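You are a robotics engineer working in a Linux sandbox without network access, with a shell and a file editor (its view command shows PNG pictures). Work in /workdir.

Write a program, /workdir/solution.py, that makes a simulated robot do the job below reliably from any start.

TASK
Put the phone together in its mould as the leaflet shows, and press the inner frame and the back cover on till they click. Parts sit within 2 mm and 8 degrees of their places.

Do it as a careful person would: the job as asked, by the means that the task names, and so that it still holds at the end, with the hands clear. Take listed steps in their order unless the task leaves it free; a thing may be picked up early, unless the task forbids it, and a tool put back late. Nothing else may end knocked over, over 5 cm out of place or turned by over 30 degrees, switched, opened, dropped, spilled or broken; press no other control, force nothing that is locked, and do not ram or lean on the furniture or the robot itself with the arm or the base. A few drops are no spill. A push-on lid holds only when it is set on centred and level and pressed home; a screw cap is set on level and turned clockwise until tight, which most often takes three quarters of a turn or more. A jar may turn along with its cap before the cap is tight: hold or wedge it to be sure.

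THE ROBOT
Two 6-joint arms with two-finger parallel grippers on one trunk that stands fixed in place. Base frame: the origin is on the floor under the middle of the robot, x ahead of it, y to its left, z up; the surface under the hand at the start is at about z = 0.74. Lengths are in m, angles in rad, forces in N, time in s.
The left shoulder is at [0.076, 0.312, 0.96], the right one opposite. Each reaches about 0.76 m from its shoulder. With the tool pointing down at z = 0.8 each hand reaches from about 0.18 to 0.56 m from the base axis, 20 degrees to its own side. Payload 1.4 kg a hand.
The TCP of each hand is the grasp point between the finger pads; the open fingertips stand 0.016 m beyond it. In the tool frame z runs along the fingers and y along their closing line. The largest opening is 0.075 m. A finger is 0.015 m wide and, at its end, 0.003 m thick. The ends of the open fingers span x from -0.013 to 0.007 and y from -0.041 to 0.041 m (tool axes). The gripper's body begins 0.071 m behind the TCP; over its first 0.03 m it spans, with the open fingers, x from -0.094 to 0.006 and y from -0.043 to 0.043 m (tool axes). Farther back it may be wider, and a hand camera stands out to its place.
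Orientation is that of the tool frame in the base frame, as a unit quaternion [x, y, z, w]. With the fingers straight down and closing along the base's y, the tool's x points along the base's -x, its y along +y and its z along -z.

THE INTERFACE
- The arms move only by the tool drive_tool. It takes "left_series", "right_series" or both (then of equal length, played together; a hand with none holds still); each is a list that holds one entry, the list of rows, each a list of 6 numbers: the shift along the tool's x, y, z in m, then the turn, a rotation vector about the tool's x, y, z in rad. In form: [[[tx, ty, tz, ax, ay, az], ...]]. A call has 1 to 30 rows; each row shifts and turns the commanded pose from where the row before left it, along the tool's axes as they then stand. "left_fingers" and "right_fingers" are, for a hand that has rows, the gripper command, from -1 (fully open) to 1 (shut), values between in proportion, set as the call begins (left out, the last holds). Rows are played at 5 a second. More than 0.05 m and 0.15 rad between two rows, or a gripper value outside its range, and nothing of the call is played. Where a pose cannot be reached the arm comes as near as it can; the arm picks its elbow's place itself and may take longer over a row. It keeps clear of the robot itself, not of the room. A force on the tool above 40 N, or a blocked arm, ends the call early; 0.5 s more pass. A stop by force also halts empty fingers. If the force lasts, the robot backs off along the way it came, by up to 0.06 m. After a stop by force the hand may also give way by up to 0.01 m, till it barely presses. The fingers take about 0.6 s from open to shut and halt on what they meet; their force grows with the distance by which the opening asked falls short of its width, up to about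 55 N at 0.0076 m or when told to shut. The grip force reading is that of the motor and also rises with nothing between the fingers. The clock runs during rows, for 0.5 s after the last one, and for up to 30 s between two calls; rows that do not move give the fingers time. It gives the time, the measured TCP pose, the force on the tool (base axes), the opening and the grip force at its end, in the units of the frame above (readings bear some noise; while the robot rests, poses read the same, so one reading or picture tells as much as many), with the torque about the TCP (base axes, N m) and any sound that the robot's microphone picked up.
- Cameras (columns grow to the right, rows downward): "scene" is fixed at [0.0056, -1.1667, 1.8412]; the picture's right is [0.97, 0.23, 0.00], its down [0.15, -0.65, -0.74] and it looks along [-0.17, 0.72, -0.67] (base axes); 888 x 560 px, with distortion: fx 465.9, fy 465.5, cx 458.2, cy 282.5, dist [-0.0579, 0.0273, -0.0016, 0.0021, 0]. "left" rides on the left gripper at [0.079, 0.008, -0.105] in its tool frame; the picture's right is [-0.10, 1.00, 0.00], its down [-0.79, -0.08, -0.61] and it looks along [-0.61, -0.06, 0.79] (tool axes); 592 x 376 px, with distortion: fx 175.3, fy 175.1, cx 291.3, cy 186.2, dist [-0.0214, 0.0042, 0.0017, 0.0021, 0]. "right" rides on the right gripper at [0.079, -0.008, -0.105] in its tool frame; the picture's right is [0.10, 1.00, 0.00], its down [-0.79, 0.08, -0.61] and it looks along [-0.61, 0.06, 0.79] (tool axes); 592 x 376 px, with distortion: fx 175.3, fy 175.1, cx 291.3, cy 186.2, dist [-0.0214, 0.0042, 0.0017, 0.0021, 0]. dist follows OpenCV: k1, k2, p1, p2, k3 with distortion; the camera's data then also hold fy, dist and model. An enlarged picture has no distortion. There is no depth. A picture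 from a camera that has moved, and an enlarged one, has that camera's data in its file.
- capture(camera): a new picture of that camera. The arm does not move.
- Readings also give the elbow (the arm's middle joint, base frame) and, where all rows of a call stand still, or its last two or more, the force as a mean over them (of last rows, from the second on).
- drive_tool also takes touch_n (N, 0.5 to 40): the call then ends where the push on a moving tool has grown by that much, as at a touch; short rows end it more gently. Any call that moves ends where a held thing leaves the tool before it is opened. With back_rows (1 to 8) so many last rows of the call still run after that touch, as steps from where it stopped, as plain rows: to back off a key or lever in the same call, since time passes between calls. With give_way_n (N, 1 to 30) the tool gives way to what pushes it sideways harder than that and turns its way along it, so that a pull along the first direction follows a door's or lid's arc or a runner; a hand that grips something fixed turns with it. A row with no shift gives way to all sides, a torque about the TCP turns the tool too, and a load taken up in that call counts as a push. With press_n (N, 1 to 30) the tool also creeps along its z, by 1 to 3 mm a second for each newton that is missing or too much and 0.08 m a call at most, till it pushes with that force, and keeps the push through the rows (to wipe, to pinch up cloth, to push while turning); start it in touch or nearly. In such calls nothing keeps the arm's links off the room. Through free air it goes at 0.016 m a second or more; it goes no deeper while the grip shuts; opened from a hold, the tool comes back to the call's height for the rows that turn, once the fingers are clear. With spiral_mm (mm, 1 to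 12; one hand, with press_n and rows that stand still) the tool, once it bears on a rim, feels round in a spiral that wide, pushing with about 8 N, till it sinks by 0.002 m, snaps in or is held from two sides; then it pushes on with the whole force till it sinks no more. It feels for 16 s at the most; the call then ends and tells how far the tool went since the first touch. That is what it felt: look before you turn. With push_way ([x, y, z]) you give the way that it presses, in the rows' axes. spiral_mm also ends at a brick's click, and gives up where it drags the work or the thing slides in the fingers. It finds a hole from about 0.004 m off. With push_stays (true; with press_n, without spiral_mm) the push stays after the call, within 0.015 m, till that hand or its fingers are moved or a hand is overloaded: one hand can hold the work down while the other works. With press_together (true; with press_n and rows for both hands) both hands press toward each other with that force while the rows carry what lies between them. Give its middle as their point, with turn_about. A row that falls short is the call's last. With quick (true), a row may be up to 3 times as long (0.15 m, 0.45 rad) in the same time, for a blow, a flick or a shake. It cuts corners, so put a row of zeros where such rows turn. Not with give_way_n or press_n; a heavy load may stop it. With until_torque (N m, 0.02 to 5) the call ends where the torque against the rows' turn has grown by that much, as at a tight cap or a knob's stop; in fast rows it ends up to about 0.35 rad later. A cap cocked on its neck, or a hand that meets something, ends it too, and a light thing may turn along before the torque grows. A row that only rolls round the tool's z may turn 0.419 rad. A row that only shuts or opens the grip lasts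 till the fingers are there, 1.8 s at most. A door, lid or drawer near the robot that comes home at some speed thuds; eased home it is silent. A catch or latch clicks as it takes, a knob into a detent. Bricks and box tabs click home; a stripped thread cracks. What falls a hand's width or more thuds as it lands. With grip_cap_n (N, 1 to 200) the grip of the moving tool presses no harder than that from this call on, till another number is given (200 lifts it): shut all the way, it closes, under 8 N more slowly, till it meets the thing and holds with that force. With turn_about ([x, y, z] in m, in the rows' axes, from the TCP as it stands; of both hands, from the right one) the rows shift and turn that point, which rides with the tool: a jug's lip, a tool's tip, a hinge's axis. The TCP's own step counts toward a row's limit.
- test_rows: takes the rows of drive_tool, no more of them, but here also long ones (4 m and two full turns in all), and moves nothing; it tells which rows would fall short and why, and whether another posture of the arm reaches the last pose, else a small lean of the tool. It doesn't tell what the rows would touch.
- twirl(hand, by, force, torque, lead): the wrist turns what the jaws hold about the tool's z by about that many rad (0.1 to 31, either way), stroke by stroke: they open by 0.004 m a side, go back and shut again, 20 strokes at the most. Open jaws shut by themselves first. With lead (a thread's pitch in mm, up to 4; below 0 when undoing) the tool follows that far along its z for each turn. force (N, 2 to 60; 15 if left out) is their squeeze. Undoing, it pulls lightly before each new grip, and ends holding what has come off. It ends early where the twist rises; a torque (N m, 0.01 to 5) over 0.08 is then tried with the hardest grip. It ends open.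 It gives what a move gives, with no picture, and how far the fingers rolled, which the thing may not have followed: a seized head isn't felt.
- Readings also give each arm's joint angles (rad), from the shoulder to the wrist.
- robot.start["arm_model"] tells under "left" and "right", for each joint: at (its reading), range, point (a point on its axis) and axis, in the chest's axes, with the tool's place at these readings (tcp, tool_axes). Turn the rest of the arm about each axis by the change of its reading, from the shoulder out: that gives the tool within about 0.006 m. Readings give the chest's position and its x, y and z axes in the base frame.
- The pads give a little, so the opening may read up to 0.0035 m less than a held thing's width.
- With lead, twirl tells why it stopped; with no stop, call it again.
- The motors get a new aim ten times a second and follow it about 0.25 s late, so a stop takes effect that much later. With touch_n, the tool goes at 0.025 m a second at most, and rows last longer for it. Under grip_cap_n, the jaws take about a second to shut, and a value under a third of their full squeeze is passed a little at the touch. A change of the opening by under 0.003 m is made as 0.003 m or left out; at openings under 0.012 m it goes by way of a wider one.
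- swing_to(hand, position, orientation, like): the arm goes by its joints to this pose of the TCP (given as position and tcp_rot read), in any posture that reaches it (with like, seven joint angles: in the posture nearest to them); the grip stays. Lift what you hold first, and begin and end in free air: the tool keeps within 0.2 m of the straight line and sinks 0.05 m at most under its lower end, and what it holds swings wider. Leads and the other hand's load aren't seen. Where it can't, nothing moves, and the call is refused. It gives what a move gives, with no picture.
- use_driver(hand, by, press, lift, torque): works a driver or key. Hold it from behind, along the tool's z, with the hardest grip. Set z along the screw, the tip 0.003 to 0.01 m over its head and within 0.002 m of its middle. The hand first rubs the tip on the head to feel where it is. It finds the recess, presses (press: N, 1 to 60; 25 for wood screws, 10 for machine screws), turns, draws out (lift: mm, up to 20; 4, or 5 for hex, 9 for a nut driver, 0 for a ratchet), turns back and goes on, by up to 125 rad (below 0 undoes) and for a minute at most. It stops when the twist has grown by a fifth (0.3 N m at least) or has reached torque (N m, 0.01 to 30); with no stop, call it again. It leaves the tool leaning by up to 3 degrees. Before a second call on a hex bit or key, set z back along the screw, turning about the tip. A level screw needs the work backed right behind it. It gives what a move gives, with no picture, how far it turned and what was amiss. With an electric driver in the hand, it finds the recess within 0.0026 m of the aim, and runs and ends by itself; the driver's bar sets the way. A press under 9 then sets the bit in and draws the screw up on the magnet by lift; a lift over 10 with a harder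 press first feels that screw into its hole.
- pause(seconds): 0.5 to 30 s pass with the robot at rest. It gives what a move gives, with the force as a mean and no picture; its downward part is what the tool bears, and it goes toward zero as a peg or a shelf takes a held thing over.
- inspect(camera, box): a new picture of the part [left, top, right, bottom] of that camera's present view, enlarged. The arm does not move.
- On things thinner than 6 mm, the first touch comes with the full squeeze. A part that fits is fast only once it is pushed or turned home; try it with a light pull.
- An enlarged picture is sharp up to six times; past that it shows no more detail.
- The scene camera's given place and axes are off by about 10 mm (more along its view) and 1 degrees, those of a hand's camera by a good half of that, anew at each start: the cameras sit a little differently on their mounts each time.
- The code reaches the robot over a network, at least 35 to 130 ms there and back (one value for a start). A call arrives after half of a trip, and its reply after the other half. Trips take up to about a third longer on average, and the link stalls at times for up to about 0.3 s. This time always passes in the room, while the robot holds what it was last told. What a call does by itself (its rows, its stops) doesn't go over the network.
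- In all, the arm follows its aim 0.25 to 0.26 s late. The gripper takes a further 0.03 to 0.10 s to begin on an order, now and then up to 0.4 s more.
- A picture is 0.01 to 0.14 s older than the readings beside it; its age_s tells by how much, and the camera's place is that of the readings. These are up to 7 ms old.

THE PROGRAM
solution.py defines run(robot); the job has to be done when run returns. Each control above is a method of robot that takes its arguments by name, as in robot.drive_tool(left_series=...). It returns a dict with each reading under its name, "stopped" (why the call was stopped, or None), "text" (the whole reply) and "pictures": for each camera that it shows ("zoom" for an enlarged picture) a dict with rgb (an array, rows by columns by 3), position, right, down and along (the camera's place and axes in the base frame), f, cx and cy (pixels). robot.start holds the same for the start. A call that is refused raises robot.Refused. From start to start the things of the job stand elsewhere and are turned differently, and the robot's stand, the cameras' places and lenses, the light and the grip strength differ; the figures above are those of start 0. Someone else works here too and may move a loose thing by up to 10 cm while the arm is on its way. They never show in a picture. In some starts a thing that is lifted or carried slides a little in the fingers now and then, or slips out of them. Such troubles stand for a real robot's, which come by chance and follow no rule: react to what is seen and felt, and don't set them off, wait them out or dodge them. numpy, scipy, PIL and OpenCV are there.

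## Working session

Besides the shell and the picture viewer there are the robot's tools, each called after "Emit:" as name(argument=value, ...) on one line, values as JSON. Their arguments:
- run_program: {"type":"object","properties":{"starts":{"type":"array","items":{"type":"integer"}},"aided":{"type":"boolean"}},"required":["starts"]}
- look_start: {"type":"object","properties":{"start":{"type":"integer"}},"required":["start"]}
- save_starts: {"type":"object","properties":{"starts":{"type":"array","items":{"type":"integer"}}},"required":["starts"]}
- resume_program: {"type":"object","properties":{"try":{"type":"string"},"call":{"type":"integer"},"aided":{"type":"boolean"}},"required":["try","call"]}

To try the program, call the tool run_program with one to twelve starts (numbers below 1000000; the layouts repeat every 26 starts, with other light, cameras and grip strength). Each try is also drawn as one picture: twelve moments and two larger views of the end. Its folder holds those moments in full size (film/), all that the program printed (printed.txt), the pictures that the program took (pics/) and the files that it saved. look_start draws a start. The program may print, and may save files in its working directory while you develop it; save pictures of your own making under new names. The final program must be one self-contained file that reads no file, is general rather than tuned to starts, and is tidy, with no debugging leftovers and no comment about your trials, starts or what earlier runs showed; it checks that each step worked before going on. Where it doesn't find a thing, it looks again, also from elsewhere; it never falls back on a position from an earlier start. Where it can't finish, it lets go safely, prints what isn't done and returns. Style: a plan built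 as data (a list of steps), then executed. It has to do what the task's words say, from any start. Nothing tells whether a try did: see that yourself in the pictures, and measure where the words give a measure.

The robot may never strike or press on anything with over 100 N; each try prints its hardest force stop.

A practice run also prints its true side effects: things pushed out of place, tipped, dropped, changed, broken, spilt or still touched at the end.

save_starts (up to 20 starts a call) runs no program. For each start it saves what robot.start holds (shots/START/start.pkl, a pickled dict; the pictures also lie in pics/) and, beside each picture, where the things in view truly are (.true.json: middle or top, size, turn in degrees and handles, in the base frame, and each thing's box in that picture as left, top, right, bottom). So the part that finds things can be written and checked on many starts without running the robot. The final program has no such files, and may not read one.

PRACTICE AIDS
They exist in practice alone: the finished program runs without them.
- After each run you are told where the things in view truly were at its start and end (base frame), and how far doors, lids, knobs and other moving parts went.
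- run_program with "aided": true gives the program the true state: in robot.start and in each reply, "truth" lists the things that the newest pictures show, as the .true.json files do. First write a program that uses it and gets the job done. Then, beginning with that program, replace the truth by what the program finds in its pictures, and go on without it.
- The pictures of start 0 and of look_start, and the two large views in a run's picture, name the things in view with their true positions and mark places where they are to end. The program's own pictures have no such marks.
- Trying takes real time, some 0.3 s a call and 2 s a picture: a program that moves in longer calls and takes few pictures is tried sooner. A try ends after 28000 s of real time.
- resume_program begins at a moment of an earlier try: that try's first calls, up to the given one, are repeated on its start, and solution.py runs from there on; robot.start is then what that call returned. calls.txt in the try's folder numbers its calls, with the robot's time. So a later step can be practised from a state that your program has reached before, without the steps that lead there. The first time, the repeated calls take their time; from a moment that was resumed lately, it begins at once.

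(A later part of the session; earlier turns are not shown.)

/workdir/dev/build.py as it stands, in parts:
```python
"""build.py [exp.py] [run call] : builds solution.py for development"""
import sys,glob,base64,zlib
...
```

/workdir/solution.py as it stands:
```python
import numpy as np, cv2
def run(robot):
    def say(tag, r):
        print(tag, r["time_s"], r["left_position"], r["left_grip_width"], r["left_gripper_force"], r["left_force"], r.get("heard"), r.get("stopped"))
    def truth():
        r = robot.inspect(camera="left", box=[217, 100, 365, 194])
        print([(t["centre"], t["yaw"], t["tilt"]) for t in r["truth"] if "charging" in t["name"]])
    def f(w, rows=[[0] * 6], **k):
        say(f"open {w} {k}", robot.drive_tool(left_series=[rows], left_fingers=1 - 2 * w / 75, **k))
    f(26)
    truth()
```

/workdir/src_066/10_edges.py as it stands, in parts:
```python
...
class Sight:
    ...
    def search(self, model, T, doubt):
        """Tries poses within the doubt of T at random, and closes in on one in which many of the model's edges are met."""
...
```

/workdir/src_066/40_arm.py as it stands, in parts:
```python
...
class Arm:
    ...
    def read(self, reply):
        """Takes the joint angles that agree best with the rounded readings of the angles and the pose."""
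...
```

```bash
cd /workdir; cat src/20_models.py
```

```text
# ---------------------------------------------------------------- the phone

TABLE, MAT, PEDESTAL, FLOOR, RIB_TOP, RIM_TOP, GUIDE_TOP = -13.0, -10.0, -3.2, 2.0, 3.8, 4.5, 10.0
PLAY = 0.3
BLUE, METAL, BLACK = (15, 75, 170), (150, 158, 172), (36, 38, 44)
CORNERS = list(itertools.product((-1, 1), repeat=2))


@dataclass(eq=False)
class Part:
    """A part's frame has its origin in the middle of its underside."""
    name: str
    size: tuple
    place: tuple
    paint: list
    marks: Edges           # the edges that show against any ground
    outline: Edges = None  # those that its pocket hides
    symmetry: int = 1      # how many of its turns look alike; 0 for all
    ribs: str = ""         # the sides on which its pocket's rib stands free
    holds: list = None     # what it can be taken by, the best first: x, y, length, width, the fingertips' height, top
    bulk: tuple = None     # where it has its full height: x, y, length, width
    top: tuple = None      # a point on which it can be pushed
    proud: float = 0.0     # how far it stands above its place till it is pressed on
    hover: float = 2.2     # how far above its place it is let go, if the fingers have room
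    shy: tuple = (0, 0)    # the side of its place on which it is least likely to catch on something

    def __post_init__(self):
        self.holds = self.holds or [(0, 0, *self.size[:2], 0.45, self.size[2])]
        self.top = self.top or (0, 0, self.size[2])
        self.edges, self.small = self.marks + self.outline if self.outline else self.marks, max(self.size) < 20
        self.seat, self.solid = flat(*self.place), block(*(self.bulk or (0, 0, *self.size[:2])), 0, self.size[2])

    def box(self, margin=0.0):
        w, h = np.array(self.size[:2]) / 2 + margin
        return np.r_[area(-w, w, -h, h, 0, 2), area(-w, w, -h, h, self.size[2], 2)]


def logic_board():
    shields = [patch(-2.9, 13, *span, [(0, 3.5)], ANY) for span in ((4.6, 16.4), (-17.4, 1.4))]
    plugs = [patch(-13.5, -11.75, *span, [(0, 2.55)], WARM, 0.5, sides="NSE") for span in ((7.5, 14.65), (-4.55, 2.65))]
    return Part("logic board", (30, 39, 3.5), (45, -11, FLOOR),
                [((45, 95, 65), area(-13, -5, -18, 18, 1)), (METAL, area(-1, 11, -15, 14, 3))],
                join(shields + plugs), rect(0, 0, 30, 39, [(0, 0.5), (0, 1.3)], GREEN, 2),
                ribs="NE", holds=[(0, 0, 30, 39, -0.8, 1.3)], bulk=(5, -0.5, 16, 34), top=(3, -4, 3.5))


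def charging_board():
    marks = (patch(-11.9, -0.75, 5.05, 10.95, [(0, 1.4), (0, 3.9)], DARK, step=0.7, sides="NSE")
             + patch(-12, -5.2, -11.9, -4.35, [(0, 1.4), (0, 3.9)], ANY, 1.5, 0.7, "NSE"))
    return Part("charging board", (24, 28, 4), (-59, 16.5, FLOOR),
                [((190, 140, 50), area(1, 10, -12, 12, 1)), (BLACK, area(-10, -2, 6.5, 9.5, 4, 2))],
                marks, rect(0, 0, 24, 28, [(0, 0.5), (0, 1.2)], WARM, 2, 1),
                ribs="S", holds=[(0, 0, 24, 28, -0.7, 1.3)], bulk=(-6.5, -0.6, 11, 23), top=(3, 0, 1.3))


def camera(name, width, height, can, lens, x, y, ribs):
    marks = (disc(0, 0, lens, [(0, can + 0.2), (0, height)], DARK, 32)
             + rect(0, 0, width - 0.2, width - 0.2, [(0, can)], ANY, step=width / 14))
    return Part(name, (width, width, height), (x, y, FLOOR),
                [(BLACK, ring(0.58 * lens, 0.58 * lens, height, 3)), (METAL, ring(0.78 * width, 0.78 * width, can, 2))],
                marks, symmetry=4, ribs=ribs, holds=[(0, 0, width, width, can / 2 - 1.5, can)])


def sounder(name, size, height, plate, x, y):
    return Part(name, (*size, height), (x, y, FLOOR),
                [(BLACK, ring(*np.add(size, plate) / 2, height)), (METAL, ring(*np.multiply(plate, 0.6), height, 3))],
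                rect(0, 0, *plate, [(0, height)], BRIGHT, 1.3, sum(plate) / 35),
                rect(0, 0, *size, [(0, 0.4), (0, height - 0.4)], DARK, 1.2, sum(size) / 30), symmetry=2, ribs="N")


def motor():
    return Part("motor", (10, 10, 4), (-59, -4.7, FLOOR), [((145, 35, 35), area(-2, 2, -2, 2, 4))],
                disc(0, 0, 7.6, [(0, 4)], RED, 32) + disc(0, 0, 10.05, [(0, 3.55)], ANY, 32), symmetry=0, ribs="EW")


def battery():
    marks = patch(-5.37, 25, -22.5, -13.44, [(0, 3.95)], BRIGHT) + rect(33, 9, 4, 36, [(0, 4)], WARM, 0, 1, "W")
    outline = (rect(-2, 0, 66, 55.6, [(0, 0.3), (0, 3.7)], DARK, 2, 2, "NSW")
               + rect(33, 0, 4, 56, [(0, 0), (0, 4)], WARM, 2, 2, "E"))
    return Part("battery", (70, 56, 4), (-8, 0, FLOOR),
                [(BLACK, area(-31, 27, -9, 24, 4)), ((190, 165, 50), area(33, 33, 0, 25, 4))], marks, outline)


def inner_frame():
    contacts = [rect(x, y, 3.25, 2.3, [(0, 4.5)], WARM, 0.5, 1) for x in (-67.85, -49.9, 67.55) for y in (-5.8, -25.8)]
    outline = (rect(0, 0, 149.1, 67.5, [(0, 1.4), (0, 3.95), (-0.7, 4.3)], DARK, 9, 3)
               + rect(-7.5, 0, 73.4, 64.9, [(0, 4), (0, 4.1)], WARM, 7, 3, "EW", True))
    return Part("inner frame", (150, 68, 4.5), (0, 0, 3.5),
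                [((42, 48, 90), np.r_[area(-71, -48, 0, 28, 4.5), area(31, 70, 5, 9, 4.5)]),
                 ((105, 112, 150), area(38, 55, -21, -2, 4.5))],
                join(contacts) + patch(34.65, 58.7, -24.85, 1.17, [(0, 4.5)], BRIGHT), outline,
                holds=[(0, 0, 150, 68, 0.8, 4.5), (51.9, 0, 45.4, 20, 0.35, 4.5)], top=(35, 5, 4.5), proud=1.3, hover=9.3,
                shy=(-0.7, -0.7))


def back_cover():
    marks = (patch(34.67, 72.4, 9.68, 30.4, [(0, 1.5), (0, 3.4)], ANY, 4.5)
             + disc(45, 21, 9, [(0, 3.6)], BRIGHT) + disc(63.5, 21, 12.15, [(0, 3.6)], BRIGHT)
             + rect(0, 0, 150, 68, [(0, 0), (0, 1.5)], WARM, 9, 2.5))
    return Part("back cover", (150, 68, 1.5), (0, 0, 7.5),
                [((200, 105, 60), area(-68, 68, -28, 4, 1.5, 5)), (BLACK, area(53, 55, 12, 29, 3.4, 3))], marks,
                holds=[(0, 0, 150, 68, -1.5, 1.5), (53.5, 17.5, 36, 5, 1.55, 3.5)], proud=1.3, hover=5.3)


LOUDSPEAKER = sounder("loudspeaker", (24, 19), 4.4, (15.05, 13.5), -59, -21.5)
INNER_PARTS = [
    logic_board(), charging_board(),
    camera("large camera", 15, 5.4, 3.85, 11.95, 63.5, 21, "SW"),
    camera("small camera", 11, 5.05, 3.6, 8.3, 45, 21, "NSEW"),
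    sounder("earpiece", (8.5, 15), 4, (5.35, 10.55), 67.5, -21),
    camera("selfie camera", 8, 4.1, 2.9, 5.45, 67.5, -3.5, "NS"),
    motor(), LOUDSPEAKER, battery(),
]
FRAME, COVER = LIDS = [inner_frame(), back_cover()]
PARTS = INNER_PARTS + LIDS
GUIDES = [solid for a, b in CORNERS for solid in (block(69 * a, 37.3 * b, 24.6, 6, 0, GUIDE_TOP),
                                                  block(78.3 * a, 28.8 * b, 6, 23, 0, GUIDE_TOP))]
WALLS = ([block(0, 0, 184, 102, MAT, 0), block(0, 0, 150, 68, 0, RIB_TOP)]
         + [block(0, 33 * side, 150, 2, 0, RIM_TOP) for side in (-1, 1)]
         + [block(74 * side, 0, 2, 68, 0, RIM_TOP) for side in (-1, 1)])
GROUND = [block(0, 0, 480, 270, TABLE, MAT), block(0, 0, 4000, 4000, TABLE - 20, TABLE)]


def guide_edges():
    wall, found = [(0, 0), (0, GUIDE_TOP)], []
    for a, b in CORNERS:
        found += [line((58 * a, 40.3 * b), (79 * a, 40.3 * b), (0, b), wall, DARK, 2),
                  line((81.3 * a, 18.5 * b), (81.3 * a, 38 * b), (a, 0), wall, DARK, 2),
                  line((56.7 * a, 37.3 * b), (56.7 * a, 39.5 * b), (-a, 0), wall, DARK, 1),
                  line((78.3 * a, 17.4 * b), (80.5 * a, 17.4 * b), (0, -b), wall, DARK, 1)]
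    return join(found)


def chassis_edges(filled):
    """The edges that the chassis shows with these parts in it."""
    found = [rect(-8, 16 * side, 60, 9, [(0, FLOOR + 0.05)], BRIGHT, step=2) for side in (-1, 1)]
    found.append(rect(0, 0, 150, 68, [(0, 0), (0, RIM_TOP - 0.8), (-0.7, RIM_TOP - 0.1)], DARK, trim=20, step=2.5))
    for part in INNER_PARTS:
        box = (*part.place[:2], part.size[0] + 2 * PLAY, part.size[1] + 2 * PLAY)
        step = 1.2 + part.size[0] / 40
        if part not in filled:
            found.append(rect(*box, [(0, FLOOR), (0, FLOOR + 1.3), (-0.6, RIB_TOP)], DARK, 1.2, step, hole=True))
        if part.ribs:
            found.append(rect(*box, [(1, FLOOR), (1, RIB_TOP)], DARK, 0.5, step, part.ribs))
    return join(found)


PLATE = rect(0, 0, 184, 102, [(-0.87, -0.2), (-0.1, -0.97)], WARM, trim=8, step=2.5)
MOULD = PLATE + guide_edges()
PLATE_PAINT = [(METAL, ring(172, 92, 0)), (BLUE, ring(205, 122, MAT))]
MAT_EDGE = rect(0, 0, 479.8, 269.7, [(0, -11.9), (0, -10.7)], COOL, trim=10, step=3)
RULER = edges(np.c_[np.linspace(-220, 220, 89), np.full(89, -126)], np.tile((1, 0), (89, 1)), [(0, MAT - 0.1)], STROKE)
MAT_PAINT = [(BLUE, ring(440, 230, MAT, 7)), (BLUE, ring(360, 160, MAT))]


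# ---------------------------------------------------------------- the hand, in the tool's frame

TIP, WIDEST = 16.0, 75.0
FACE, FRONT, BACK = 5.05, 7.0, -8.0    # the x of a finger's front as it is seen, and of its pad's two edges
DOWN = pose(turn=(0, np.pi, 0))
# Cross-sections of a finger: z, the x of its back, its thickness.
FINGER = np.array([(TIP, -6.52, 2.69), (-11.7, -29.7, 7.53), (-30, -45, 14.95), (-71, -80, 32)])


def finger_corners(opening, side, section):
    z, back, thickness = FINGER[section]
    pad = opening / 2 + 0.13
    return np.array([(x, side * y, z) for x in (FACE, back) for y in (pad, pad + thickness)])


def finger_edges(opening):
    found = []
    for side in (-1, 1):
        tip, knee, root = (finger_corners(opening, side, k) for k in range(3))
        outward = np.array([0.0, side, 0])
        found += [ridge(tip[1], knee[1], outward, 20), ridge(knee[1], root[1], outward, 20),
                  ridge(tip[0], tip[1], np.array([0.5, 0, 1]), 6),
                  ridge(tip[0], tip[2], -outward, 10), ridge(tip[2], knee[2], -outward, 20)]
    return join(found)


def finger_points(closed, opened):
    """Points of the space that the fingers' ends sweep between two openings."""
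    points = []
    for z in TIP - np.array([0, 1.5, 3, 5, 8, 12, 20]):
        back, thickness = (np.interp(-z, -FINGER[:, 0], FINGER[:, k]) for k in (1, 2))
        points.append(area(min(back, BACK), FRONT, closed / 2, opened / 2 + thickness, z, 5))
    return np.concatenate(points + [p * (1, -1, 1) for p in points])


def hand_solids(opening):
    fingers = [hull(np.r_[finger_corners(opening, side, k), finger_corners(opening, side, k + 1)])
               for side in (-1, 1) for k in range(3)]
    return fingers + [block(-44, 0, 100, 90, -200, -71)]


def camera_mount(side):
    s = 1 if side == "right" else -1
    return from_axes([[0.0967 * s, 0.9953, 0], [-0.7871, 0.0768 * s, -0.6121], [-0.6092, 0.0588 * s, 0.7908]],
                     (79, -7.4 * s, -104.75))
```

```bash
cd /workdir; cat src/50_bench.py; cat exp/boards.py; cat dev/picks.py
```

```text
# ---------------------------------------------------------------- the bench as the cameras see it

TRANSIT = 21.0    # the height at which the fingertips pass over everything on the mat


def raised(T, height):
    return pose((0, 0, height)) @ T


def levelled(T, z):
    return flat(*T[:2, 3], z, yaw_of(T))


def lies_flat(part, T):
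    return np.abs(T[2, :2]) @ part.size[:2] < 1.5


class Bench:
    """Keeps track of the arms, the mould and the parts."""
    SPOTS = [[(0, 0), (-140, 0), (140, 0)], [(-190, -90), (0, -90), (190, -90)], [(190, 90), (0, 90), (-190, 90)]]

    def __init__(self, robot):
        self.robot, self.belief = robot, Belief()
        self.poses = self.belief.poses
        self.belief.put("mat", np.eye(4), np.zeros(6))
        self.mats = self.find_mats()
        self.arms = [Arm(robot, side, self.mats[0]) for side in ("right", "left")]
        self.active, self.mould_known, self.stocked = None, False, False
        self.loose, self.fitted, self.stands, self.setbacks = set(), set(), {}, 0
        # The part in the active hand, where and how it was taken, its pose in the tool's frame, and how it then looked.
        self.held = self.taken_at = self.grip = self.in_hand = self.held_view = None

    @property
    def mould(self):
        return self.poses["mould"]

    @property
    def mould_edges(self):
        return MOULD + chassis_edges(self.fitted)

    def seat(self, part):
        return self.mould @ part.seat

    def over_mould(self, point, margin=0.0):
        return self.mould_known and (np.abs(carry(inv(self.mould), point)[:2]) < (75 + margin, 34 + margin)).all()

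    def known_parts(self):
        return {part: self.seat(part) if part in self.fitted else self.poses[part]
                for part in PARTS if part in self.fitted | self.loose}

    def part_solids(self, without=None):
        return [part.solid @ inv(T) for part, T in self.known_parts().items() if part is not without]

    def obstacles(self, without=None):
        stands = [block(0, 0, *np.multiply(part.size[:2], 0.75), MAT - PEDESTAL, 0) @ inv(T) for part, T in self.stands.items()]
        return GROUND + stands + placed(WALLS + GUIDES, self.mould) + self.part_solids(without)

    # -- taking bearings

    def find_mats(self):
        """Rough work frames from the first pictures, the likeliest first."""
        found = []
        for name, data in self.robot.start["pictures"].items():
            eye = from_axes([data["right"], data["down"], data["along"]], 1000 * np.array(data["position"]))
            solids = [] if name == "scene" else placed(hand_solids(WIDEST), inv(camera_mount(name)))
            found.append(Sight([Picture(data)], inv(eye), solids).locate(
                MAT_EDGE, MAT_PAINT, np.array([450.0, 0]), 420, 740 - TABLE, np.arange(-np.pi, 0, 3 * DEG), 0.08)[0])
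        return [f.T for f in sorted(found, key=lambda f: -f.share)]

    def acquire(self, arm):
        """Finds the mat with this arm's camera, and how that camera sits."""
        for point, frame in itertools.product(((0, 0), (70, -40), (-70, -40), (0, 60)), self.mats):
            arm.errors = Errors(arm.chain, frame)
            arm.go(self.viewpoint(arm, point, 150))
            arm.calibrated = arm.calibrated or arm.calibrate()
            self.clear_view()
            eye = inv(arm.tool @ arm.mount)
            sight = Sight([arm.picture(carry(eye, area(-330, 330, -220, 220, MAT)))], eye, self.blinds())
            rough = sight.locate(MAT_EDGE, MAT_PAINT, np.zeros(2), 150, 0, np.arange(-20, 21) * DEG, 0.12)[0].T
            starts = [rough @ pose((x, y, 0)) for x in range(-70, 71, 35) for y in (-35, 0, 35)] + [np.eye(4)]
            found = max((sight.fit(MAT_EDGE, T, [30, 30, 10, 0.04, 0.04, 0.1], narrowing(25, 0.8), grain=0.5)
                         for T in starts), key=lambda f: f.count)
            if arm.calibrated and found.share > 0.85 and found.count > 150:
                self.mats.insert(0, levelled(frame @ found.T, frame[2, 3]))
                for other in self.arms:
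                    other.errors = other.errors if other.sighted else Errors(other.chain, self.mats[0])
                arm.sighted = True
                self.belief.reset(arm, Errors.DOUBT)
                self.belief.expect(arm, "mat")
                self.belief.learn(arm, "mat", arm.mount @ eye @ found.T, found.doubt)
                return
        raise Trouble("the mat was not found")

    def lose_track(self):
        """Gives up the places of the things on the mat or, if none are left to give up, that of the mat."""
        if not self.loose and not self.mould_known:
            for arm in self.arms:
                arm.sighted = False
        self.loose, self.mould_known, self.stocked = set(), False, False

    def clear_view(self):
        if not self.held:
            self.active.fingers(WIDEST)

    def blinds(self):
        """What hides things from the active camera, in its frame."""
        arm = self.active
        return arm.solids + (placed([hull(self.held.box(0.8))], inv(arm.mount) @ self.in_hand) if self.held else [])

    def shown(self, thing, model, camera=None):
        """What the active camera, where it is or at another pose, would see of a thing's edges."""
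        arm, T = self.active, self.poses[thing]
        camera = arm.tool @ arm.mount if camera is None else camera
        eye = camera[:3, 3]
        points = carry(T, model.seen_from(carry(inv(T), eye)))
        guides = placed(GUIDES, self.mould) if self.mould_known else []
        seen = carry(inv(camera), points)
        return model[arm.in_view(seen) & ~hidden(seen, np.zeros(3), self.blinds())
                     & ~hidden(points, eye, guides, -0.3) & ~hidden(points, eye, self.part_solids(thing), 0.7)]

    def observe(self, sight, thing, model, reach, grain=0.1, share=0.6, shift=0.0):
        """Corrects the belief and the sight by a thing that shows where it is due, or a shift from there, if it does."""
        if len(model.cues) < 12:
            return False
        arm, T = self.active, self.poses[thing]
        doubt = self.belief.expect(arm, thing)
        if shift:
            found = sight.seek(model, T, doubt, reach, grain, shift)
        else:
            found = sight.fit(model, T, doubt, narrowing(reach), grain=grain)
        if found.share < share or found.count < 12:
            return False
        self.belief.learn(arm, thing, arm.mount @ sight.T @ found.T, found.doubt)
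        sight.T = inv(arm.tool @ arm.mount)
        return True

    def sight(self, points, details):
        """Pictures of some points together, and of further sets of points enlarged."""
        arm = self.active
        if len(points) < 25:
            raise Trouble("the camera has nothing to take its bearings from")
        eye = inv(arm.tool @ arm.mount)
        return Sight([arm.picture(carry(eye, p), 6) for p in (points, *details)], eye, self.blinds())

    def orient(self, sight, thing, models, reach, grain, shift):
        """Observes a thing that gives the hand its bearings, by one of its models, with more and more doubt in the arm's readings."""
        for more, share in ((0, 0.62), (2, 0.55), (6, 0.45)):
            self.belief.blur(self.active, np.r_[more * Errors.BACKLASH, np.zeros(len(Errors.DOUBT) - 6)])
            if any(self.observe(sight, thing, model, reach, grain, share, shift) for model in models):
                return True
        return False

    def bearings_by_mould(self, details):
        model = self.shown("mould", self.mould_edges)
        sight = self.sight(carry(self.mould, model.corners[:, 0]), details)
        if not self.orient(sight, "mould", [model], 1, 0.1, 2):
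            self.mould_known = False
            raise Trouble("the mould is not where it was")
        return sight

    def reconcile(self, sight, thing, model, grain):
        """Observes the mat or the mould as if the one had been shifted on the other. The doubt stays only if that fits."""
        kept = self.belief.P.copy()
        self.belief.blur(*((self.active, Errors.SHIFTED) if thing == "mat" else (thing, (2, 2, 0, 0, 0, 0.015))))
        if not self.observe(sight, thing, model, 1.2, grain, 0.78, 1):
            self.belief.P = kept

    def bearings_by_mat(self, details, target):
        """Fits the mat and what lies on it as one, and then each thing by itself. Parts seen at a low slant are left out."""
        eye = (self.active.tool @ self.active.mount)[:3, 3]
        near = [part for part in PARTS if part in self.loose and unit(eye - self.poses[part][:3, 3])[2] > 0.6]
        marks = [("mat", MAT_EDGE, 0.5)] + [("mould", MOULD, 0.25)] * self.mould_known
        marks += [(part, part.edges.thinned(20 + int(sum(part.size) / 2)), 0.35) for part in near]
        models = [self.shown(thing, model).moved(self.poses[thing]) for thing, model, _ in marks]
        sight = self.sight(join(models).corners[:, 0], details)
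        fixed = models[:1 + self.mould_known]
        if not any(self.orient(sight, "mat", choice, 2, 0.6, 1) for choice in ([join(models), join(fixed)], fixed[::-1])):
            self.lose_track()
            raise Trouble("the things on the mat are not where they were")
        for thing, model, grain in marks:
            if thing in self.loose:
                self.belief.blur(thing, (0.1, 0.1, 0, 0, 0, 0.002))
            model = self.shown(thing, model)
            if thing is not target and not self.observe(sight, thing, model, 1.2, grain, 0.65) and thing not in self.loose:
                self.reconcile(sight, thing, model, grain)
        self.observe(sight, "mat", self.shown("mat", RULER), 1.2, 0.25, 0.65)
        return sight

    def look(self, *details, target=None, reach=3.0):
        """Takes the active hand's bearings, and those of a part that lies within reach of its pose."""
        arm = self.active
        self.belief.blur(arm, arm.errors.drift(arm.q))
        if target:
            details = [carry(self.poses[target], target.box(reach + 2))]
        middle = details[0].mean(0) if details else arm.tip
        by_mould = self.over_mould(middle, 17) and arm.tip[2] < 80
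        if self.mould_known:
            self.belief.blur("mould", (0.06, 0.06, 0, 0, 0, 0.0005))
        sight = self.bearings_by_mould(details) if by_mould else self.bearings_by_mat(details, target)
        if target:
            model = self.shown(target, target.marks if self.over_mould(middle) else target.edges)
            if not self.observe(sight, target, model, 1, 0.15, 0.75, reach / 3):
                self.belief.blur(target, (2, 2, 0, 0, 0, 0.06 if target.symmetry else 0))
                if not self.observe(sight, target, model, 1, 0.15, 0.55, reach / 3):
                    self.loose.discard(target)
                    self.fitted.discard(target)
                    raise Trouble(f"the {target.name} is not where it was")
        sight.solids = arm.solids
        return sight

    def suppose(self, part, T, shift, height, tilt, turn):
        """Starts afresh on a part's pose, with these doubts."""
        self.belief.put(part, T, [shift, shift, height, tilt, tilt, turn if part.symmetry else 0])

    # -- getting about

    @property
    def transit(self):
        return TRANSIT + 5 * bool(self.held)

    def at_transit(self, tool):
        return raised(tool, self.transit - carry(tool, (0, 0, TIP))[2])

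    def use(self, arm):
        if arm is not self.active:
            self.park()
            self.active = arm
        if not arm.sighted:
            self.acquire(arm)
        return arm

    def park(self):
        arm, self.active = self.active, None
        if arm:
            if arm.sighted:
                self.rise(arm, 70)
            rest = arm.chain.solve(pose((250, np.sign(arm.chain.points[0, 1]) * 440, 970)) @ DOWN)
            arm.follow(arm.path(arm.q, rest, 40))

    def rise(self, arm, height):
        """Straight up, till the fingertips are at least at this height."""
        if arm.tip[2] < height - 3:
            first = [raised(arm.tool, k) for k in (1.5, 4, 8) if arm.tip[2] + k < min(height - 2, 18)]
            arm.go(*map(arm.within_reach, first + [raised(arm.tool, height - arm.tip[2])]), step=15)

    def travel(self, goal):
        """Up, across and down to a tool pose."""
        arm = self.active
        tip = carry(goal, (0, 0, TIP))
        if np.linalg.norm(tip[:2] - arm.tip[:2]) > 6 or np.linalg.norm(twist(inv(goal) @ arm.tool)[3:]) > 0.1:
            self.rise(arm, self.transit)
            arm.go(arm.within_reach(raised(goal, max(self.transit - tip[2], 0))), arch=0.2)
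            if tip[2] >= self.transit - 3:
                return
        arm.go(goal, step=7)

    def viewpoint(self, arm, point, height):
        """A tool pose with the fingertips at this height from which the camera sees a point steeply, clear of the fingers."""
        axis = carry(inv(arm.errors.frame()), arm.chain.points[0])[:2]
        out = np.array(point[:2]) - axis
        for tilt in np.arange(0, 40, 2) * DEG:
            lean = pose((0, 0, height), (0, -tilt, 0)) @ pose((0, 0, TIP)) @ DOWN
            x, _, z = (lean @ arm.mount)[:3, 3]
            distance = max(np.linalg.norm(out) - x - z * np.tan(22 * DEG + tilt), 200)
            T = flat(*(axis + unit(out) * distance), 0, np.arctan2(out[1], out[0])) @ lean
            if distance < 400 or arm.strain(T) < 5:
                break
        return arm.within_reach(T)

    def nearest_arm(self, point):
        spot = carry(self.mats[0], (*point[:2], 0))
        return min(self.arms, key=lambda arm: np.linalg.norm((spot - arm.chain.points[0])[:2]) - 40 * (arm is self.active))

    # -- finding things

    def survey(self, x, y):
        """A sight of the bench round a point, with that point. It also finds the mould, if that is wanted and there."""
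        arm = self.use(self.active if self.held else self.nearest_arm((x, y)))
        self.travel(self.viewpoint(arm, (x, y), 150))
        self.clear_view()
        sight = self.look(*[area(x, x + 115 * a, y, y + 125 * b, PEDESTAL, 2) for a, b in CORNERS])
        if not self.mould_known:
            self.spot_mould(sight, np.array([x, y], float))
        return sight, np.array([x, y], float)

    def spot_mould(self, sight, middle):
        fits, doubt = [], [10, 10, 1, 0.005, 0.005, 0.1]
        rough = sight.locate(PLATE, PLATE_PAINT, middle, 170, 0, np.arange(-np.pi / 2, np.pi / 2, 2 * DEG), 0.3)[0].T
        for T in (rough, rough @ flat(0, 0, 0, np.pi)):
            T = sight.fit(MOULD, T, doubt, narrowing(5, 0.8)).T
            fits.append(sight.fit(self.mould_edges, T, doubt, (0.7, 0.5, 0.4)))
        if "mould" in self.poses:
            best = max(fits, key=lambda f: np.cos(yaw_of(f.T) - yaw_of(self.mould)))
        else:
            best = max(fits, key=lambda f: f.count)
        if best.count > 150:
            self.belief.put("mould", levelled(best.T, 0), [3, 3, 0, 0, 0, 0.02])
            self.mould_known = self.observe(sight, "mould", self.shown("mould", MOULD), 2, 0.2, shift=1)

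    def find_mould(self):
        for spot in ((0, 0), (-90, -30), (90, -30), (0, 70), (0, -90)):
            if not self.mould_known:
                self.survey(*spot)
        if not self.mould_known:
            raise Trouble("the mould was not found")

    def candidates(self, part, surveys, turn, height):
        """Where the part may lie, the likeliest first. Its turn and height may be off from those on its stand by so much."""
        model, found = part.edges, []
        scale = np.clip(30 / model.radius, 0.5, 1.8)
        step, turn = 1.5 / scale / model.radius, min(turn, np.pi / part.symmetry) if part.symmetry else 0
        yaws = yaw_of(self.mould) + np.arange(-turn, turn + step / 2, step)
        paint = part.paint + [(BLUE, ring(part.size[0] + 7, part.size[1] + 7, 0))]
        for (sight, middle), corner in itertools.product(surveys, CORNERS):
            found += [(sight, f) for f in sight.locate(model, paint, middle + 60 * np.array(corner), 62, PEDESTAL, yaws, scale)]
        others = [T[:2, 3] for other, T in self.known_parts().items() if other is not part]
        found = [(sight, f) for sight, f in found if all(np.linalg.norm(f.T[:2, 3] - other) > 5 for other in others)]
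        fits = []
        for sight, rough in sorted(found, key=lambda pair: -pair[1].share)[:8]:
            ray = rough.T[:3, :3].T @ unit(sight.eye - rough.T[:3, 3])
            along = np.r_[ray * height / ray[2], 0, 0, 0]
            doubt = covariance([1.2, 1.2, 0.1, 0.005, 0.005, 0.05 if part.symmetry else 1e-4]) + np.outer(along, along)
            fine = sight.seek(model, rough.T, doubt, 1)
            if all(np.linalg.norm(fine.T[:2, 3] - f.T[:2, 3]) > 3 for f in fits):
                fits.append(Fit(fine.T, (rough.share + fine.share) / 2))
        return sorted(fits, key=lambda f: -f.share)

    def take_stock(self):
        """Finds the mould, and the parts that lie on their stands."""
        surveys = [self.survey(*spot) for spot in self.SPOTS[0]]
        self.find_mould()
        for part in sorted(set(PARTS) - self.fitted, key=lambda part: -np.prod(part.size)):
            for found in self.candidates(part, surveys, 12 * DEG, 0.3)[:1]:
                T = levelled(found.T, PEDESTAL)
                if found.share > 0.6 and np.linalg.norm((self.stands.setdefault(part, T) - T)[:2, 3]) < 5:
                    self.suppose(part, T, 1, 0, 0, 0.03)
                    self.loose.add(part)
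        self.stocked = True

    def find(self, part):
        """Looks for a part that may lie anyhow: first round where it was last, then all over the mat."""
        last, barren = [[self.poses[part][:2, 3]]] if part in self.poses else [], []
        for spots in last + self.SPOTS:
            surveys = [self.survey(*spot) for spot in spots]
            self.find_mould()
            for found in self.candidates(part, surveys, np.pi, 6)[:2]:
                if found.share > 0.45 and all(np.linalg.norm(found.T[:2, 3] - spot) > 4 for spot in barren):
                    barren.append(found.T[:2, 3])
                    if self.confirm(part, found.T):
                        return
        raise Trouble(f"the {part.name} was not found")

    def confirm(self, part, T):
        """Whether a close look bears out that the part lies near T; if so, it is taken to lie where it was seen."""
        self.suppose(part, T, 2.5, 5, 0.08, 0.05)
        try:
            T = self.examine(part, 4)
        except Trouble:
            return False
        w, h = np.array(part.size[:2]) / 2
        sunk = lift_over(carry(T, [part.top]), GROUND + placed(WALLS, self.mould) + self.part_solids(part), 0, 0) > 0
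        afloat = T[2, 3] > PEDESTAL + 2 and lift_over(carry(T, area(-w, w, -h, h, 0, 9)), self.obstacles(part), 1, 2.5) <= 0
        if sunk or afloat:
            return False
        level = min((TABLE, MAT, PEDESTAL, 0), key=lambda z: abs(z - T[2, 3]))
        if abs(level - T[2, 3]) < 1.4 and lies_flat(part, T):
            self.suppose(part, levelled(T, level), 1, 0, 0, 0.02)
        self.loose.add(part)
        return True

    def examine(self, part, reach):
        """Measures a part from two sides."""
        middle = self.poses[part][:3, 3]
        if not self.active or np.linalg.norm(self.active.tip[:2] - middle[:2]) > max(part.size) / 2 + 8:
            self.travel(self.viewpoint(self.use(self.nearest_arm(middle)), middle, TRANSIT + 10))
        arm = self.active
        self.rise(arm, TRANSIT)
        arm.fingers(WIDEST)
        first = unit(self.look(target=part, reach=reach).eye - middle)

        def worth(T):
            camera = T @ arm.mount
            count = len(self.shown(part, part.marks.thinned(30), camera).cues)
            bearings = len(self.shown("mould", MOULD, camera).cues) if self.over_mould(middle) else 1
            ray = unit(camera[:3, 3] - middle)
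            return (count * bearings + 1) * ray[2] * min(np.linalg.norm(ray - first), 0.45) / max(arm.strain(T), 5) ** 3
        ways = [(70 * np.cos(a), 70 * np.sin(a), 0) for a in np.arange(0, 360, 15) * DEG]
        self.travel(max((pose(way) @ arm.tool for way in ways), key=worth))
        self.look(target=part, reach=reach / 2)
        return self.poses[part]
def plain_run(robot):
    h = Hands(robot)
    for arm in h.arms:
        h.active = arm
        h.park()
    h.take_stock()
    boards = INNER_PARTS[:2]
    base = {p: p.holds[0] for p in boards}
    for part in boards:
        for dz in (0, -0.4, 0, 0.4, -0.4, 0.7):
            x, y, l, w, low, top = base[part]
            part.holds = [(x, y, l, w, low + dz, top)]
            try:
                if part not in h.loose and not h.held:
                    h.find(part)
                n = len(LOG)
                h.pick(part, h.seat(part))
                h.rise(h.active, 30)
                h.see_held()
                h.put_down(h.stands[part])
                h.suppose(part, h.stands[part], 1.5, 0, 0, 0.05)
                h.loose.add(part)
                print(part.name[:5], dz, *[l.strip()[:75] for l in LOG[n:] if any(k in l for k in ("CLOSED", "IN HAND", "SLID"))])
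            except Trouble as t:
                print(part.name[:5], dz, "trouble", t, *[l.strip()[:90] for l in LOG[n:] if "CLOSED" in l])
                h.recover(2)
                if "not found" in str(t):
                    break
    h.park()
import sys,re,glob,numpy as np
rows=[]
for r in sorted(sum((glob.glob(f'/workdir/runs/{p}*') for p in sys.argv[1:]),[])):
    try: L=open(r+'/log.txt').read().split('\n')
    except: continue
    cur=None
    for l in L:
        v=lambda s:[float(x) for x in s.split()]
        m=re.search(r'^PICK (.*) (left|right) spot \[(.*?)\] roll/pitch \[(.*?)\] elbows \((.*?)\)',l)
        if m: cur=dict(run=r.split('/')[-1],part=m[1],spot=v(m[3]),pitch=-v(m[4])[1],el=v(m[5]),ev=[]);rows.append(cur)
        if not cur: continue
        m=re.search(r'CLOSED at \[(.*?)\] opening (\S+) of (\S+) kick \[(.*?)\]',l)
        if m: cur.update(at=v(m[1]),op=float(m[2])-float(m[3]),kick=v(m[4]))
        m=re.search(r'IN HAND \[(.*?)\]',l)
        if m: cur['ih']=v(m[1])
        m=re.search(r'RELEASE .*? \[(.*?)\] spare (\S+)',l)
        if m and 'rel' not in cur: cur['rel']=v(m[1]);cur['spare']=float(m[2])
        m=re.search(r'^     kick \[(.*?)\]',l)
        if m and 'rk' not in cur: cur['rk']=v(m[1])
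        m=re.search(r'OFFSET .*? \[(.*?)\]',l)
        if m and 'off' not in cur and 'rel' in cur: cur['off']=v(m[1])
        if 'COAX' in l: cur['ev'].append('coax')
        if l.startswith('TROUBLE'): cur['ev'].append(l[8:50])
        if l.startswith('STATE') : cur=None
if __name__=='__main__':
    for name in ['logic board','charging board','large camera','small camera','earpiece','selfie camera','motor','loudspeaker']:
        R=[r for r in rows if r['part']==name and 'at' in r]
        k=np.array([r['kick'] for r in R]);n=np.linalg.norm(k,axis=1)
        ih=np.array([r['ih'] for r in R if 'ih' in r]); rel=np.array([r['rel'][2] for r in R if 'rel' in r])
        print(name,len(R),'pitch',np.percentile([r['pitch'] for r in R],[10,50,90]),'kick',np.percentile(n,[50,90,100]).round(1),'ih z',np.percentile(ih[:,2],[5,50,95]).round(1),'tilt rms',np.sqrt((ih[:,3:5]**2).mean(0)).round(1),'rel',np.percentile(rel,[10,50,90]).round(1),'spare2 %.0f%%'%(100*np.mean([r['spare']==2 for r in R if 'spare' in r])))
        for r in R:
            if r['ev'] or np.linalg.norm(r['kick'])>2.2:
                print('    ',r['run'],'p',r['pitch'],'el',r['el'],'sp',r['spot'][:3],'at',r['at'][:3],'kick',r['kick'],'ih',r.get('ih',[0]*6)[2:5],'rel',r.get('rel',[0]*3)[:3],r.get('spare'),r.get('rk'),'off',r.get('off',[0]*3)[:3],r['ev'][:2])
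```

```bash
cd /workdir; python3 - <<'E'
s=open('exp/rel.txt').read()
v='''f(27)
    truth()
    f(24.5)
    f(27.2)
    f(31)
    f(29)
    f(26)
    f(28)'''
open('solution.py','w').write(s.replace('VARIANT',v))
E
sed -n 160,172p runs/080_start352/calls.txt | cut -c1-260; python3 dev/picks.py 080 069 066 065 2>&1 | grep -v '^    '
```

```text
160 253.2 s drive_tool
161 256.3 s drive_tool
162 259.1 s drive_tool
163 261.9 s drive_tool
164 264.6 s drive_tool
165 264.7 s inspect
166 264.8 s inspect
167 266.4 s drive_tool
168 268.7 s drive_tool
169 269.9 s drive_tool
170 270.0 s inspect
171 270.1 s inspect
172 272.2 s drive_tool
logic board 47 pitch [ 0.  6. 15.] kick [0.5 1.5 3.1] ih z [-1.1 -0.6  0.3] tilt rms [2.2 0.4] rel [3.2 4.  4.9] spare2 93%
charging board 45 pitch [ 0.  6. 15.] kick [0.6 1.2 1.8] ih z [-1.4 -0.7  0.3] tilt rms [3.3 1.2] rel [3.5 4.4 6.2] spare2 38%
large camera 44 pitch [ 0.   9.  31.2] kick [0.2 0.6 1.2] ih z [-1.1 -0.4  0.3] tilt rms [1.5 0.8] rel [2. 3. 4.] spare2 100%
small camera 44 pitch [ 0.  18.  35.1] kick [0.2 0.5 1.4] ih z [-1.8 -0.7  0.1] tilt rms [2.  1.2] rel [2.2 2.9 3.8] spare2 100%
earpiece 44 pitch [ 0.  9. 21.] kick [0.2 0.5 0.7] ih z [-1.3 -0.5  0.4] tilt rms [1.5 1.1] rel [2.4 3.6 8.4] spare2 91%
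selfie camera 49 pitch [ 3. 15. 30.] kick [0.2 0.6 6.4] ih z [-2.4 -0.8  0.2] tilt rms [1.4 2.3] rel [2.5 3.4 4.8] spare2 100%
motor 43 pitch [ 0.  9. 12.] kick [0.2 0.6 1.1] ih z [-1.5 -0.5  0.2] tilt rms [2.3 1.3] rel [2.2 2.8 3.5] spare2 49%
loudspeaker 43 pitch [6. 6. 6.] kick [0.6 1.1 1.6] ih z [-0.6  0.2  0.8] tilt rms [1. 1.] rel [2.4 3.1 4.7] spare2 26%
```

Emit:
resume_program(try="080_start352", call=166, aided=true)

```text
start 352: the program ran to its end; ended at 272 s after 9 calls; force stops 0; side effects: none; picture: runs/085_start352/film.png
truly, at the start (base frame, m): green logic board middle [0.438, -0.165, 0.752], turned -87.0 degrees; yellow charging board middle [0.438, 0.125, 0.752], turned -94.0 degrees; large rear camera middle [0.498, -0.155, 0.753], turned -84.0 degrees; small rear camera middle [0.498, -0.215, 0.753], turned -92.0 degrees; tiny selfie camera middle [0.453, -0.22, 0.752], turned -87.0 degrees; earpiece middle [0.413, -0.22, 0.752], turned -94.0 degrees; loudspeaker middle [0.438, 0.185, 0.752], turned -84.0 degrees; slim battery middle [0.601, -0.015, 0.752], turned -87.0 degrees; dark blue inner frame middle [0.598, 0.133, 0.752], turned -90.0 degrees; orange back cover middle [0.598, -0.163, 0.752], turned -90.0 degrees
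truly, at the end (base frame, m): green logic board middle [0.482, -0.06, 0.757], turned -90.0 degrees; yellow charging board middle [0.509, 0.044, 0.758], turned -90.0 degrees; large rear camera middle [0.498, -0.155, 0.753], turned -84.0 degrees; small rear camera middle [0.498, -0.215, 0.753], turned -92.0 degrees; earpiece middle [0.413, -0.22, 0.752], turned -94.0 degrees; loudspeaker middle [0.438, 0.185, 0.752], turned -84.0 degrees; vibration motor middle [0.498, 0.125, 0.752], turned -92.0 degrees; slim battery middle [0.601, -0.015, 0.752], turned -87.0 degrees; dark blue inner frame middle [0.598, 0.133, 0.752], turned -90.0 degrees; orange back cover middle [0.598, -0.163, 0.752], turned -90.0 degrees; stripped phone chassis middle [0.493, -0.015, 0.755], turned -90.0 degrees; aluminium phone mould middle [0.493, -0.015, 0.753], turned -90.0 degrees; blue parts mat middle [0.513, -0.015, 0.745], turned -90.0 degrees; phone leaflet middle [0.796, 0.016, 0.873], turned -92.0 degrees
open 27 {} 266.1 [0.5018, 0.0467, 0.7759] 0.0273 0.3 [-0.7, 0.4, -0.1] None None
[([0.509, 0.044, 0.759], -90.0, 5)]
open 24.5 {} 266.9 [0.502, 0.0478, 0.7753] 0.0234 0.0 [-0.5, 0.3, 1.0] None None
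open 27.2 {} 267.7 [0.5022, 0.048, 0.7754] 0.0273 0.1 [-2.6, 1.2, -0.1] None None
open 31 {} 268.5 [0.5023, 0.0473, 0.7758] 0.0312 0.0 [-2.6, 0.3, 1.0] None None
open 29 {} 269.7 [0.5023, 0.0475, 0.7758] 0.0285 0.2 [2.5, -1.2, 0.2] None None
open 26 {} 270.5 [0.5025, 0.0477, 0.7758] 0.0254 0.2 [0.9, 0.4, 0.3] None None
open 28 {} 271.8 [0.5023, 0.0476, 0.7758] 0.0285 0.2 [3.0, -0.8, 0.7] None None
[([0.509, 0.044, 0.758], -90.0, 0)]
```

```bash
cd /workdir; cat > dev/relstat.py <<'E'
import sys,re,glob,numpy as np
rows=[]
for r in sorted(sum((glob.glob(f'/workdir/runs/{p}*') for p in sys.argv[1:]),[])):
    try: L=open(r+'/log.txt').read().split('\n'); C=[l.split() for l in open(r+'/calls.txt')]
    except: continue
    t={int(c[0]):float(c[1]) for c in C if c and c[0].isdigit()}
    op=None
    for i,l in enumerate(L):
        m=re.search(r'held \S+ (\S+) ',l)
        if m: op=float(m[1])
        m=re.search(r'RELEASE (.*?) \[(.*?)\] spare (\S+) c (\d+)',l)
        if m:
            c=int(m[4]); k=next((re.search(r'kick \[(.*?)\]',x) for x in L[i+1:i+4] if x.startswith('     kick')),None)
            if not k or c+1 not in t: continue
            k=np.array([float(x) for x in k[1].split()])
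            o=next((re.search(r'OFFSET .*? \[(.*?)\]',x) for x in L[i+1:i+14] if 'OFFSET' in x),None)
            o=np.array([float(x) for x in o[1].split()]) if o else np.full(6,np.nan)
            rel=np.array([float(x) for x in m[2].split()])
            rows.append((m[1],float(m[3]),op,t[c+1]-t[c],np.linalg.norm(k),o,rel,r[-12:]))
for name in dict.fromkeys(r[0] for r in rows):
    for sp in (2,3,5,8):
        R=[r for r in rows if r[0]==name and r[1]==sp]
        if R:
            o=np.array([r[5] for r in R])
            print(name,sp,len(R),'op',np.round(np.percentile([r[2] for r in R],[0,50,100]),1),'dt',np.round(np.percentile([r[3] for r in R],[0,25,50,75,100]),1),'kick',np.round(np.percentile([r[4] for r in R],[50,90,100]),1),'notseated',int((~(np.abs(o[:,2])<1.1+1.3*('frame' in name or 'cover' in name))).sum()))
E
python3 dev/relstat.py 065 066 069 080
```

```text
Traceback (most recent call last):
  File "/workdir/dev/relstat.py", line 10, in <module>
    if m: op=float(m[1])
             ~~~~~^^^^^^
ValueError: could not convert string to float: 'left'
```

```bash
cd /workdir; sed -i "s/r'held \\\\S+ (\\\\S+) '/r'     held \\\\S+ ([0-9.]+) '/" dev/relstat.py; grep -n "held" dev/relstat.py; python3 dev/relstat.py 065 066 069 080
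```

```text
9:        m=re.search(r'     held \S+ ([0-9.]+) ',l)
logic board 2 42 op [28.8 29.  38.1] dt [1.1 1.7 1.7 1.8 2.2] kick [0.5 1.  1.8] notseated 0
logic board 8 2 op [38.1 38.4 38.6] dt [1.3 1.3 1.4 1.4 1.5] kick [0.9 1.5 1.6] notseated 0
charging board 2 17 op [22.9 23.2 27. ] dt [1.5 1.6 1.7 1.8 2.1] kick [0.5 1.5 2.5] notseated 1
charging board 5 4 op [23.1 23.2 26.6] dt [1.4 1.4 1.5 1.5 1.7] kick [0.6 1.  1.2] notseated 0
charging board 8 24 op [22.7 23.2 27.8] dt [1.1 1.3 1.4 1.5 1.9] kick [0.7 2.6 3.9] notseated 1
large camera 2 44 op [14.3 14.5 14.7] dt [1.1 1.6 1.7 1.8 2.4] kick [1.3 2.  2.9] notseated 0
small camera 2 44 op [ 9.9 10.1 10.6] dt [1.1 1.5 1.7 1.7 2. ] kick [0.5 1.1 4.4] notseated 0
earpiece 2 40 op [14.3 14.5 14.7] dt [1.  1.6 1.7 1.7 2.8] kick [1.2 2.1 3.1] notseated 0
earpiece 8 4 op [14.4 14.4 14.5] dt [1.2 1.2 1.2 1.4 1.6] kick [0.6 0.7 0.8] notseated 0
selfie camera 2 43 op [6.6 7.  7.8] dt [1.1 1.4 1.6 1.7 1.8] kick [0.5 1.4 1.8] notseated 0
motor 2 21 op [8.6 8.8 9.4] dt [1.1 1.6 1.7 1.7 1.7] kick [0.4 0.6 0.6] notseated 0
motor 5 1 op [8.7 8.7 8.7] dt [1.3 1.3 1.3 1.3 1.3] kick [0.8 0.8 0.8] notseated 0
motor 8 21 op [8.5 8.7 9.1] dt [1.2 1.3 1.3 1.4 1.8] kick [0.5 1.1 1.4] notseated 0
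loudspeaker 2 11 op [17.9 18.1 18.4] dt [1.1 1.6 1.6 1.7 1.9] kick [0.4 1.  1.6] notseated 0
loudspeaker 5 11 op [17.9 18.  18.1] dt [1.3 1.4 1.4 1.6 1.8] kick [0.3 0.5 0.8] notseated 0
loudspeaker 8 21 op [17.8 18.  18.8] dt [1.2 1.3 1.4 1.4 1.7] kick [0.6 1.5 2. ] notseated 0
battery 2 14 op [54.9 55.1 69.1] dt [1.3 1.4 1.6 1.7 1.7] kick [0.4 0.9 1.3] notseated 0
battery 8 29 op [55.  69.  69.2] dt [1.1 1.2 1.3 1.3 1.8] kick [0.4 1.  1.6] notseated 0
inner frame 8 45 op [44.2 67.  67.3] dt [0.9 1.2 1.3 1.3 2. ] kick [0.5 1.3 2.6] notseated 1
back cover 8 43 op [34.7 66.9 67.3] dt [1.2 1.4 1.4 1.5 2.3] kick [0.5 1.2 1.8] notseated 0
```

```bash
cd /workdir; grep -n -A12 "^PICK charging" runs/080_start352/log.txt | cut -c1-200 | head -30; grep -c . runs/080_start352/calls.txt
```

```text
65:PICK charging board left spot [-0.00 -8.40 -0.70 0.00 0.00 90.00] roll/pitch [  0. -21.] elbows (1.85 1.18) cost 12.96 cpu 1.15 c 128
66-  L23l t212 c134 tip [-147.2  -82.6   19. ] d [-0.9 -1.1  1.3] all 0.90/465 mat 1.00/217 mou 0.76/177 +rul 1.00/65 !cha 0.71/104 [-140.14 -74.69 -3.17 0.00 0.01 -3.99] cha 0.71/104 [-140.13 -74.65 
67-  AIM left c 135
68-  L24l t218 c139 tip [-141.6  -82.1    1. ] d [ 0.4 -0.1 -0.4] all 0.95/375 mat 1.00/203 mou 0.90/174 rul 1.00/62 !cha 0.70/102 [-140.14 -74.60 -3.16 0.00 0.01 -3.92] cha 0.70/102 [-140.15 -74.50 -
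69-  L25l t235 c147 tip [-141.1  -79.3   -1.8] d [-0.5  0.1 -0.1] all 0.95/376 mat 1.00/202 mou 0.90/175 rul 1.00/61 !cha 0.68/99 [-140.09 -74.49 -3.18 0.01 0.01 -3.86] cha 0.68/99 [-140.08 -74.46 -3.
70-  HOPS 7 first [-1.4 -1.8 -1.2] rms [0.6 0.7 0.9] bias [-0.  -0.2  0.1 -0.3 -0.1  0. ]
71-  CLOSED at [0.61 0.65 -0.46 0.01 -0.04 0.19] opening 23.40 of 24 kick [ 0.3  0.5 -0. ]
72-  L26l t239 c150 tip [-140.9  -78.8   -1.8] d [-0.1 -0.   0.1] all 0.92/406 mat 1.00/219 mou 0.76/186 rul 1.00/60 cha 0.77/79 [-140.58 -74.03 -2.52 1.47 5.44 -4.54] 
73-     held 0.79/47 23.40 [-0.15 0.01 0.09 -0.00 -0.07 -0.01] to seat [-81.49 -70.61 -4.52 1.46 5.44 -4.48]
74-  IN HAND [0.71 -0.27 -0.90 -5.54 1.14 0.87]
75-  L27l t244 c154 tip [-57.8  -8.7  25. ] d [ 0.4 -1.1 -1.3] mou 0.75/691 
76-     held 0.96/52 23.40 [-0.16 0.02 0.13 0.00 -0.10 -0.01] to seat [1.30 -0.43 22.17 -0.13 0.10 -0.15]
77-  AIM left c 155
837
```

```bash
cd /workdir; cat > solution.py <<'E'
import numpy as np, cv2
def run(robot):
    last = [robot.start]
    def f(w, **k):
        r = robot.drive_tool(left_series=[[[0] * 6]], left_fingers=1 - 2 * w / 75, **k)
        out = "%.1f s kick %.1f op %.1f" % (r["time_s"] - last[0]["time_s"], 1000 * np.linalg.norm(np.subtract(r["left_position"], last[0]["left_position"])), 1000 * r["left_grip_width"])
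        last[0] = r
        return out
    for k in range(4):
        for w in (26, 26.6, 27, 28, 32):
            print(w, f(w), "|", f(0, grip_cap_n=6))
        r = robot.inspect(camera="left", box=[217, 100, 365, 194])
        last[0] = r
        print([(t["centre"], t["yaw"], t["tilt"]) for t in r["truth"] if "charging" in t["name"]])
E
```

```text
(no output)
```

Emit:
resume_program(try="080_start352", call=150, aided=true)

```text
start 352: the program crashed; ended at 252 s after 12 calls; force stops 0; side effects: none; picture: runs/086_start352/film.png
truly, at the start (base frame, m): green logic board middle [0.438, -0.165, 0.752], turned -87.0 degrees; yellow charging board middle [0.438, 0.125, 0.752], turned -94.0 degrees; large rear camera middle [0.498, -0.155, 0.753], turned -84.0 degrees; small rear camera middle [0.498, -0.215, 0.753], turned -92.0 degrees; tiny selfie camera middle [0.453, -0.22, 0.752], turned -87.0 degrees; earpiece middle [0.413, -0.22, 0.752], turned -94.0 degrees; loudspeaker middle [0.438, 0.185, 0.752], turned -84.0 degrees; slim battery middle [0.601, -0.015, 0.752], turned -87.0 degrees; dark blue inner frame middle [0.598, 0.133, 0.752], turned -90.0 degrees; orange back cover middle [0.598, -0.163, 0.752], turned -90.0 degrees
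truly, at the end (base frame, m): green logic board middle [0.482, -0.059, 0.757], turned -90.0 degrees; yellow charging board middle [0.438, 0.126, 0.752], turned -94.0 degrees; large rear camera middle [0.498, -0.155, 0.753], turned -84.0 degrees; small rear camera middle [0.498, -0.215, 0.753], turned -92.0 degrees; tiny selfie camera middle [0.453, -0.22, 0.752], turned -87.0 degrees; earpiece middle [0.413, -0.22, 0.752], turned -94.0 degrees; loudspeaker middle [0.438, 0.185, 0.752], turned -84.0 degrees; slim battery middle [0.601, -0.015, 0.752], turned -87.0 degrees; dark blue inner frame middle [0.598, 0.133, 0.752], turned -90.0 degrees; orange back cover middle [0.598, -0.163, 0.752], turned -90.0 degrees; stripped phone chassis middle [0.493, -0.014, 0.755], turned -90.0 degrees; aluminium phone mould middle [0.493, -0.015, 0.753], turned -90.0 degrees; blue parts mat middle [0.513, -0.015, 0.745], turned -90.0 degrees; phone leaflet middle [0.796, 0.016, 0.873], turned -92.0 degrees
26 1.3 s kick 0.1 op 26.1 | 1.0 s kick 0.0 op 23.8
26.6 1.2 s kick 0.1 op 26.5 | 1.0 s kick 0.1 op 23.8
27 0.8 s kick 0.0 op 26.5 | 1.9 s kick 0.2 op 23.8
28 1.4 s kick 0.1 op 27.3 | 1.7 s kick 0.0 op 23.8
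32 1.0 s kick 0.0 op 31.6 | 1.4 s kick 0.2 op 23.4
[([0.438, 0.126, 0.753], -94.0, 3)]
Traceback (most recent call last):
  File "solution.py", line 11, in run
    print(w, f(w), "|", f(0, grip_cap_n=6))
             ~^^^
  File "solution.py", line 6, in f
    out = "%.1f s kick %.1f op %.1f" % (r["time_s"] - last[0]["time_s"], 1000 * np.linalg.norm(np.subtract(r["left_position"], last[0]["left_position"])), 1000 * r["left_grip_width"])
                                                      ~~~~~~~^^^^^^^^^^
KeyError: 'time_s'
```

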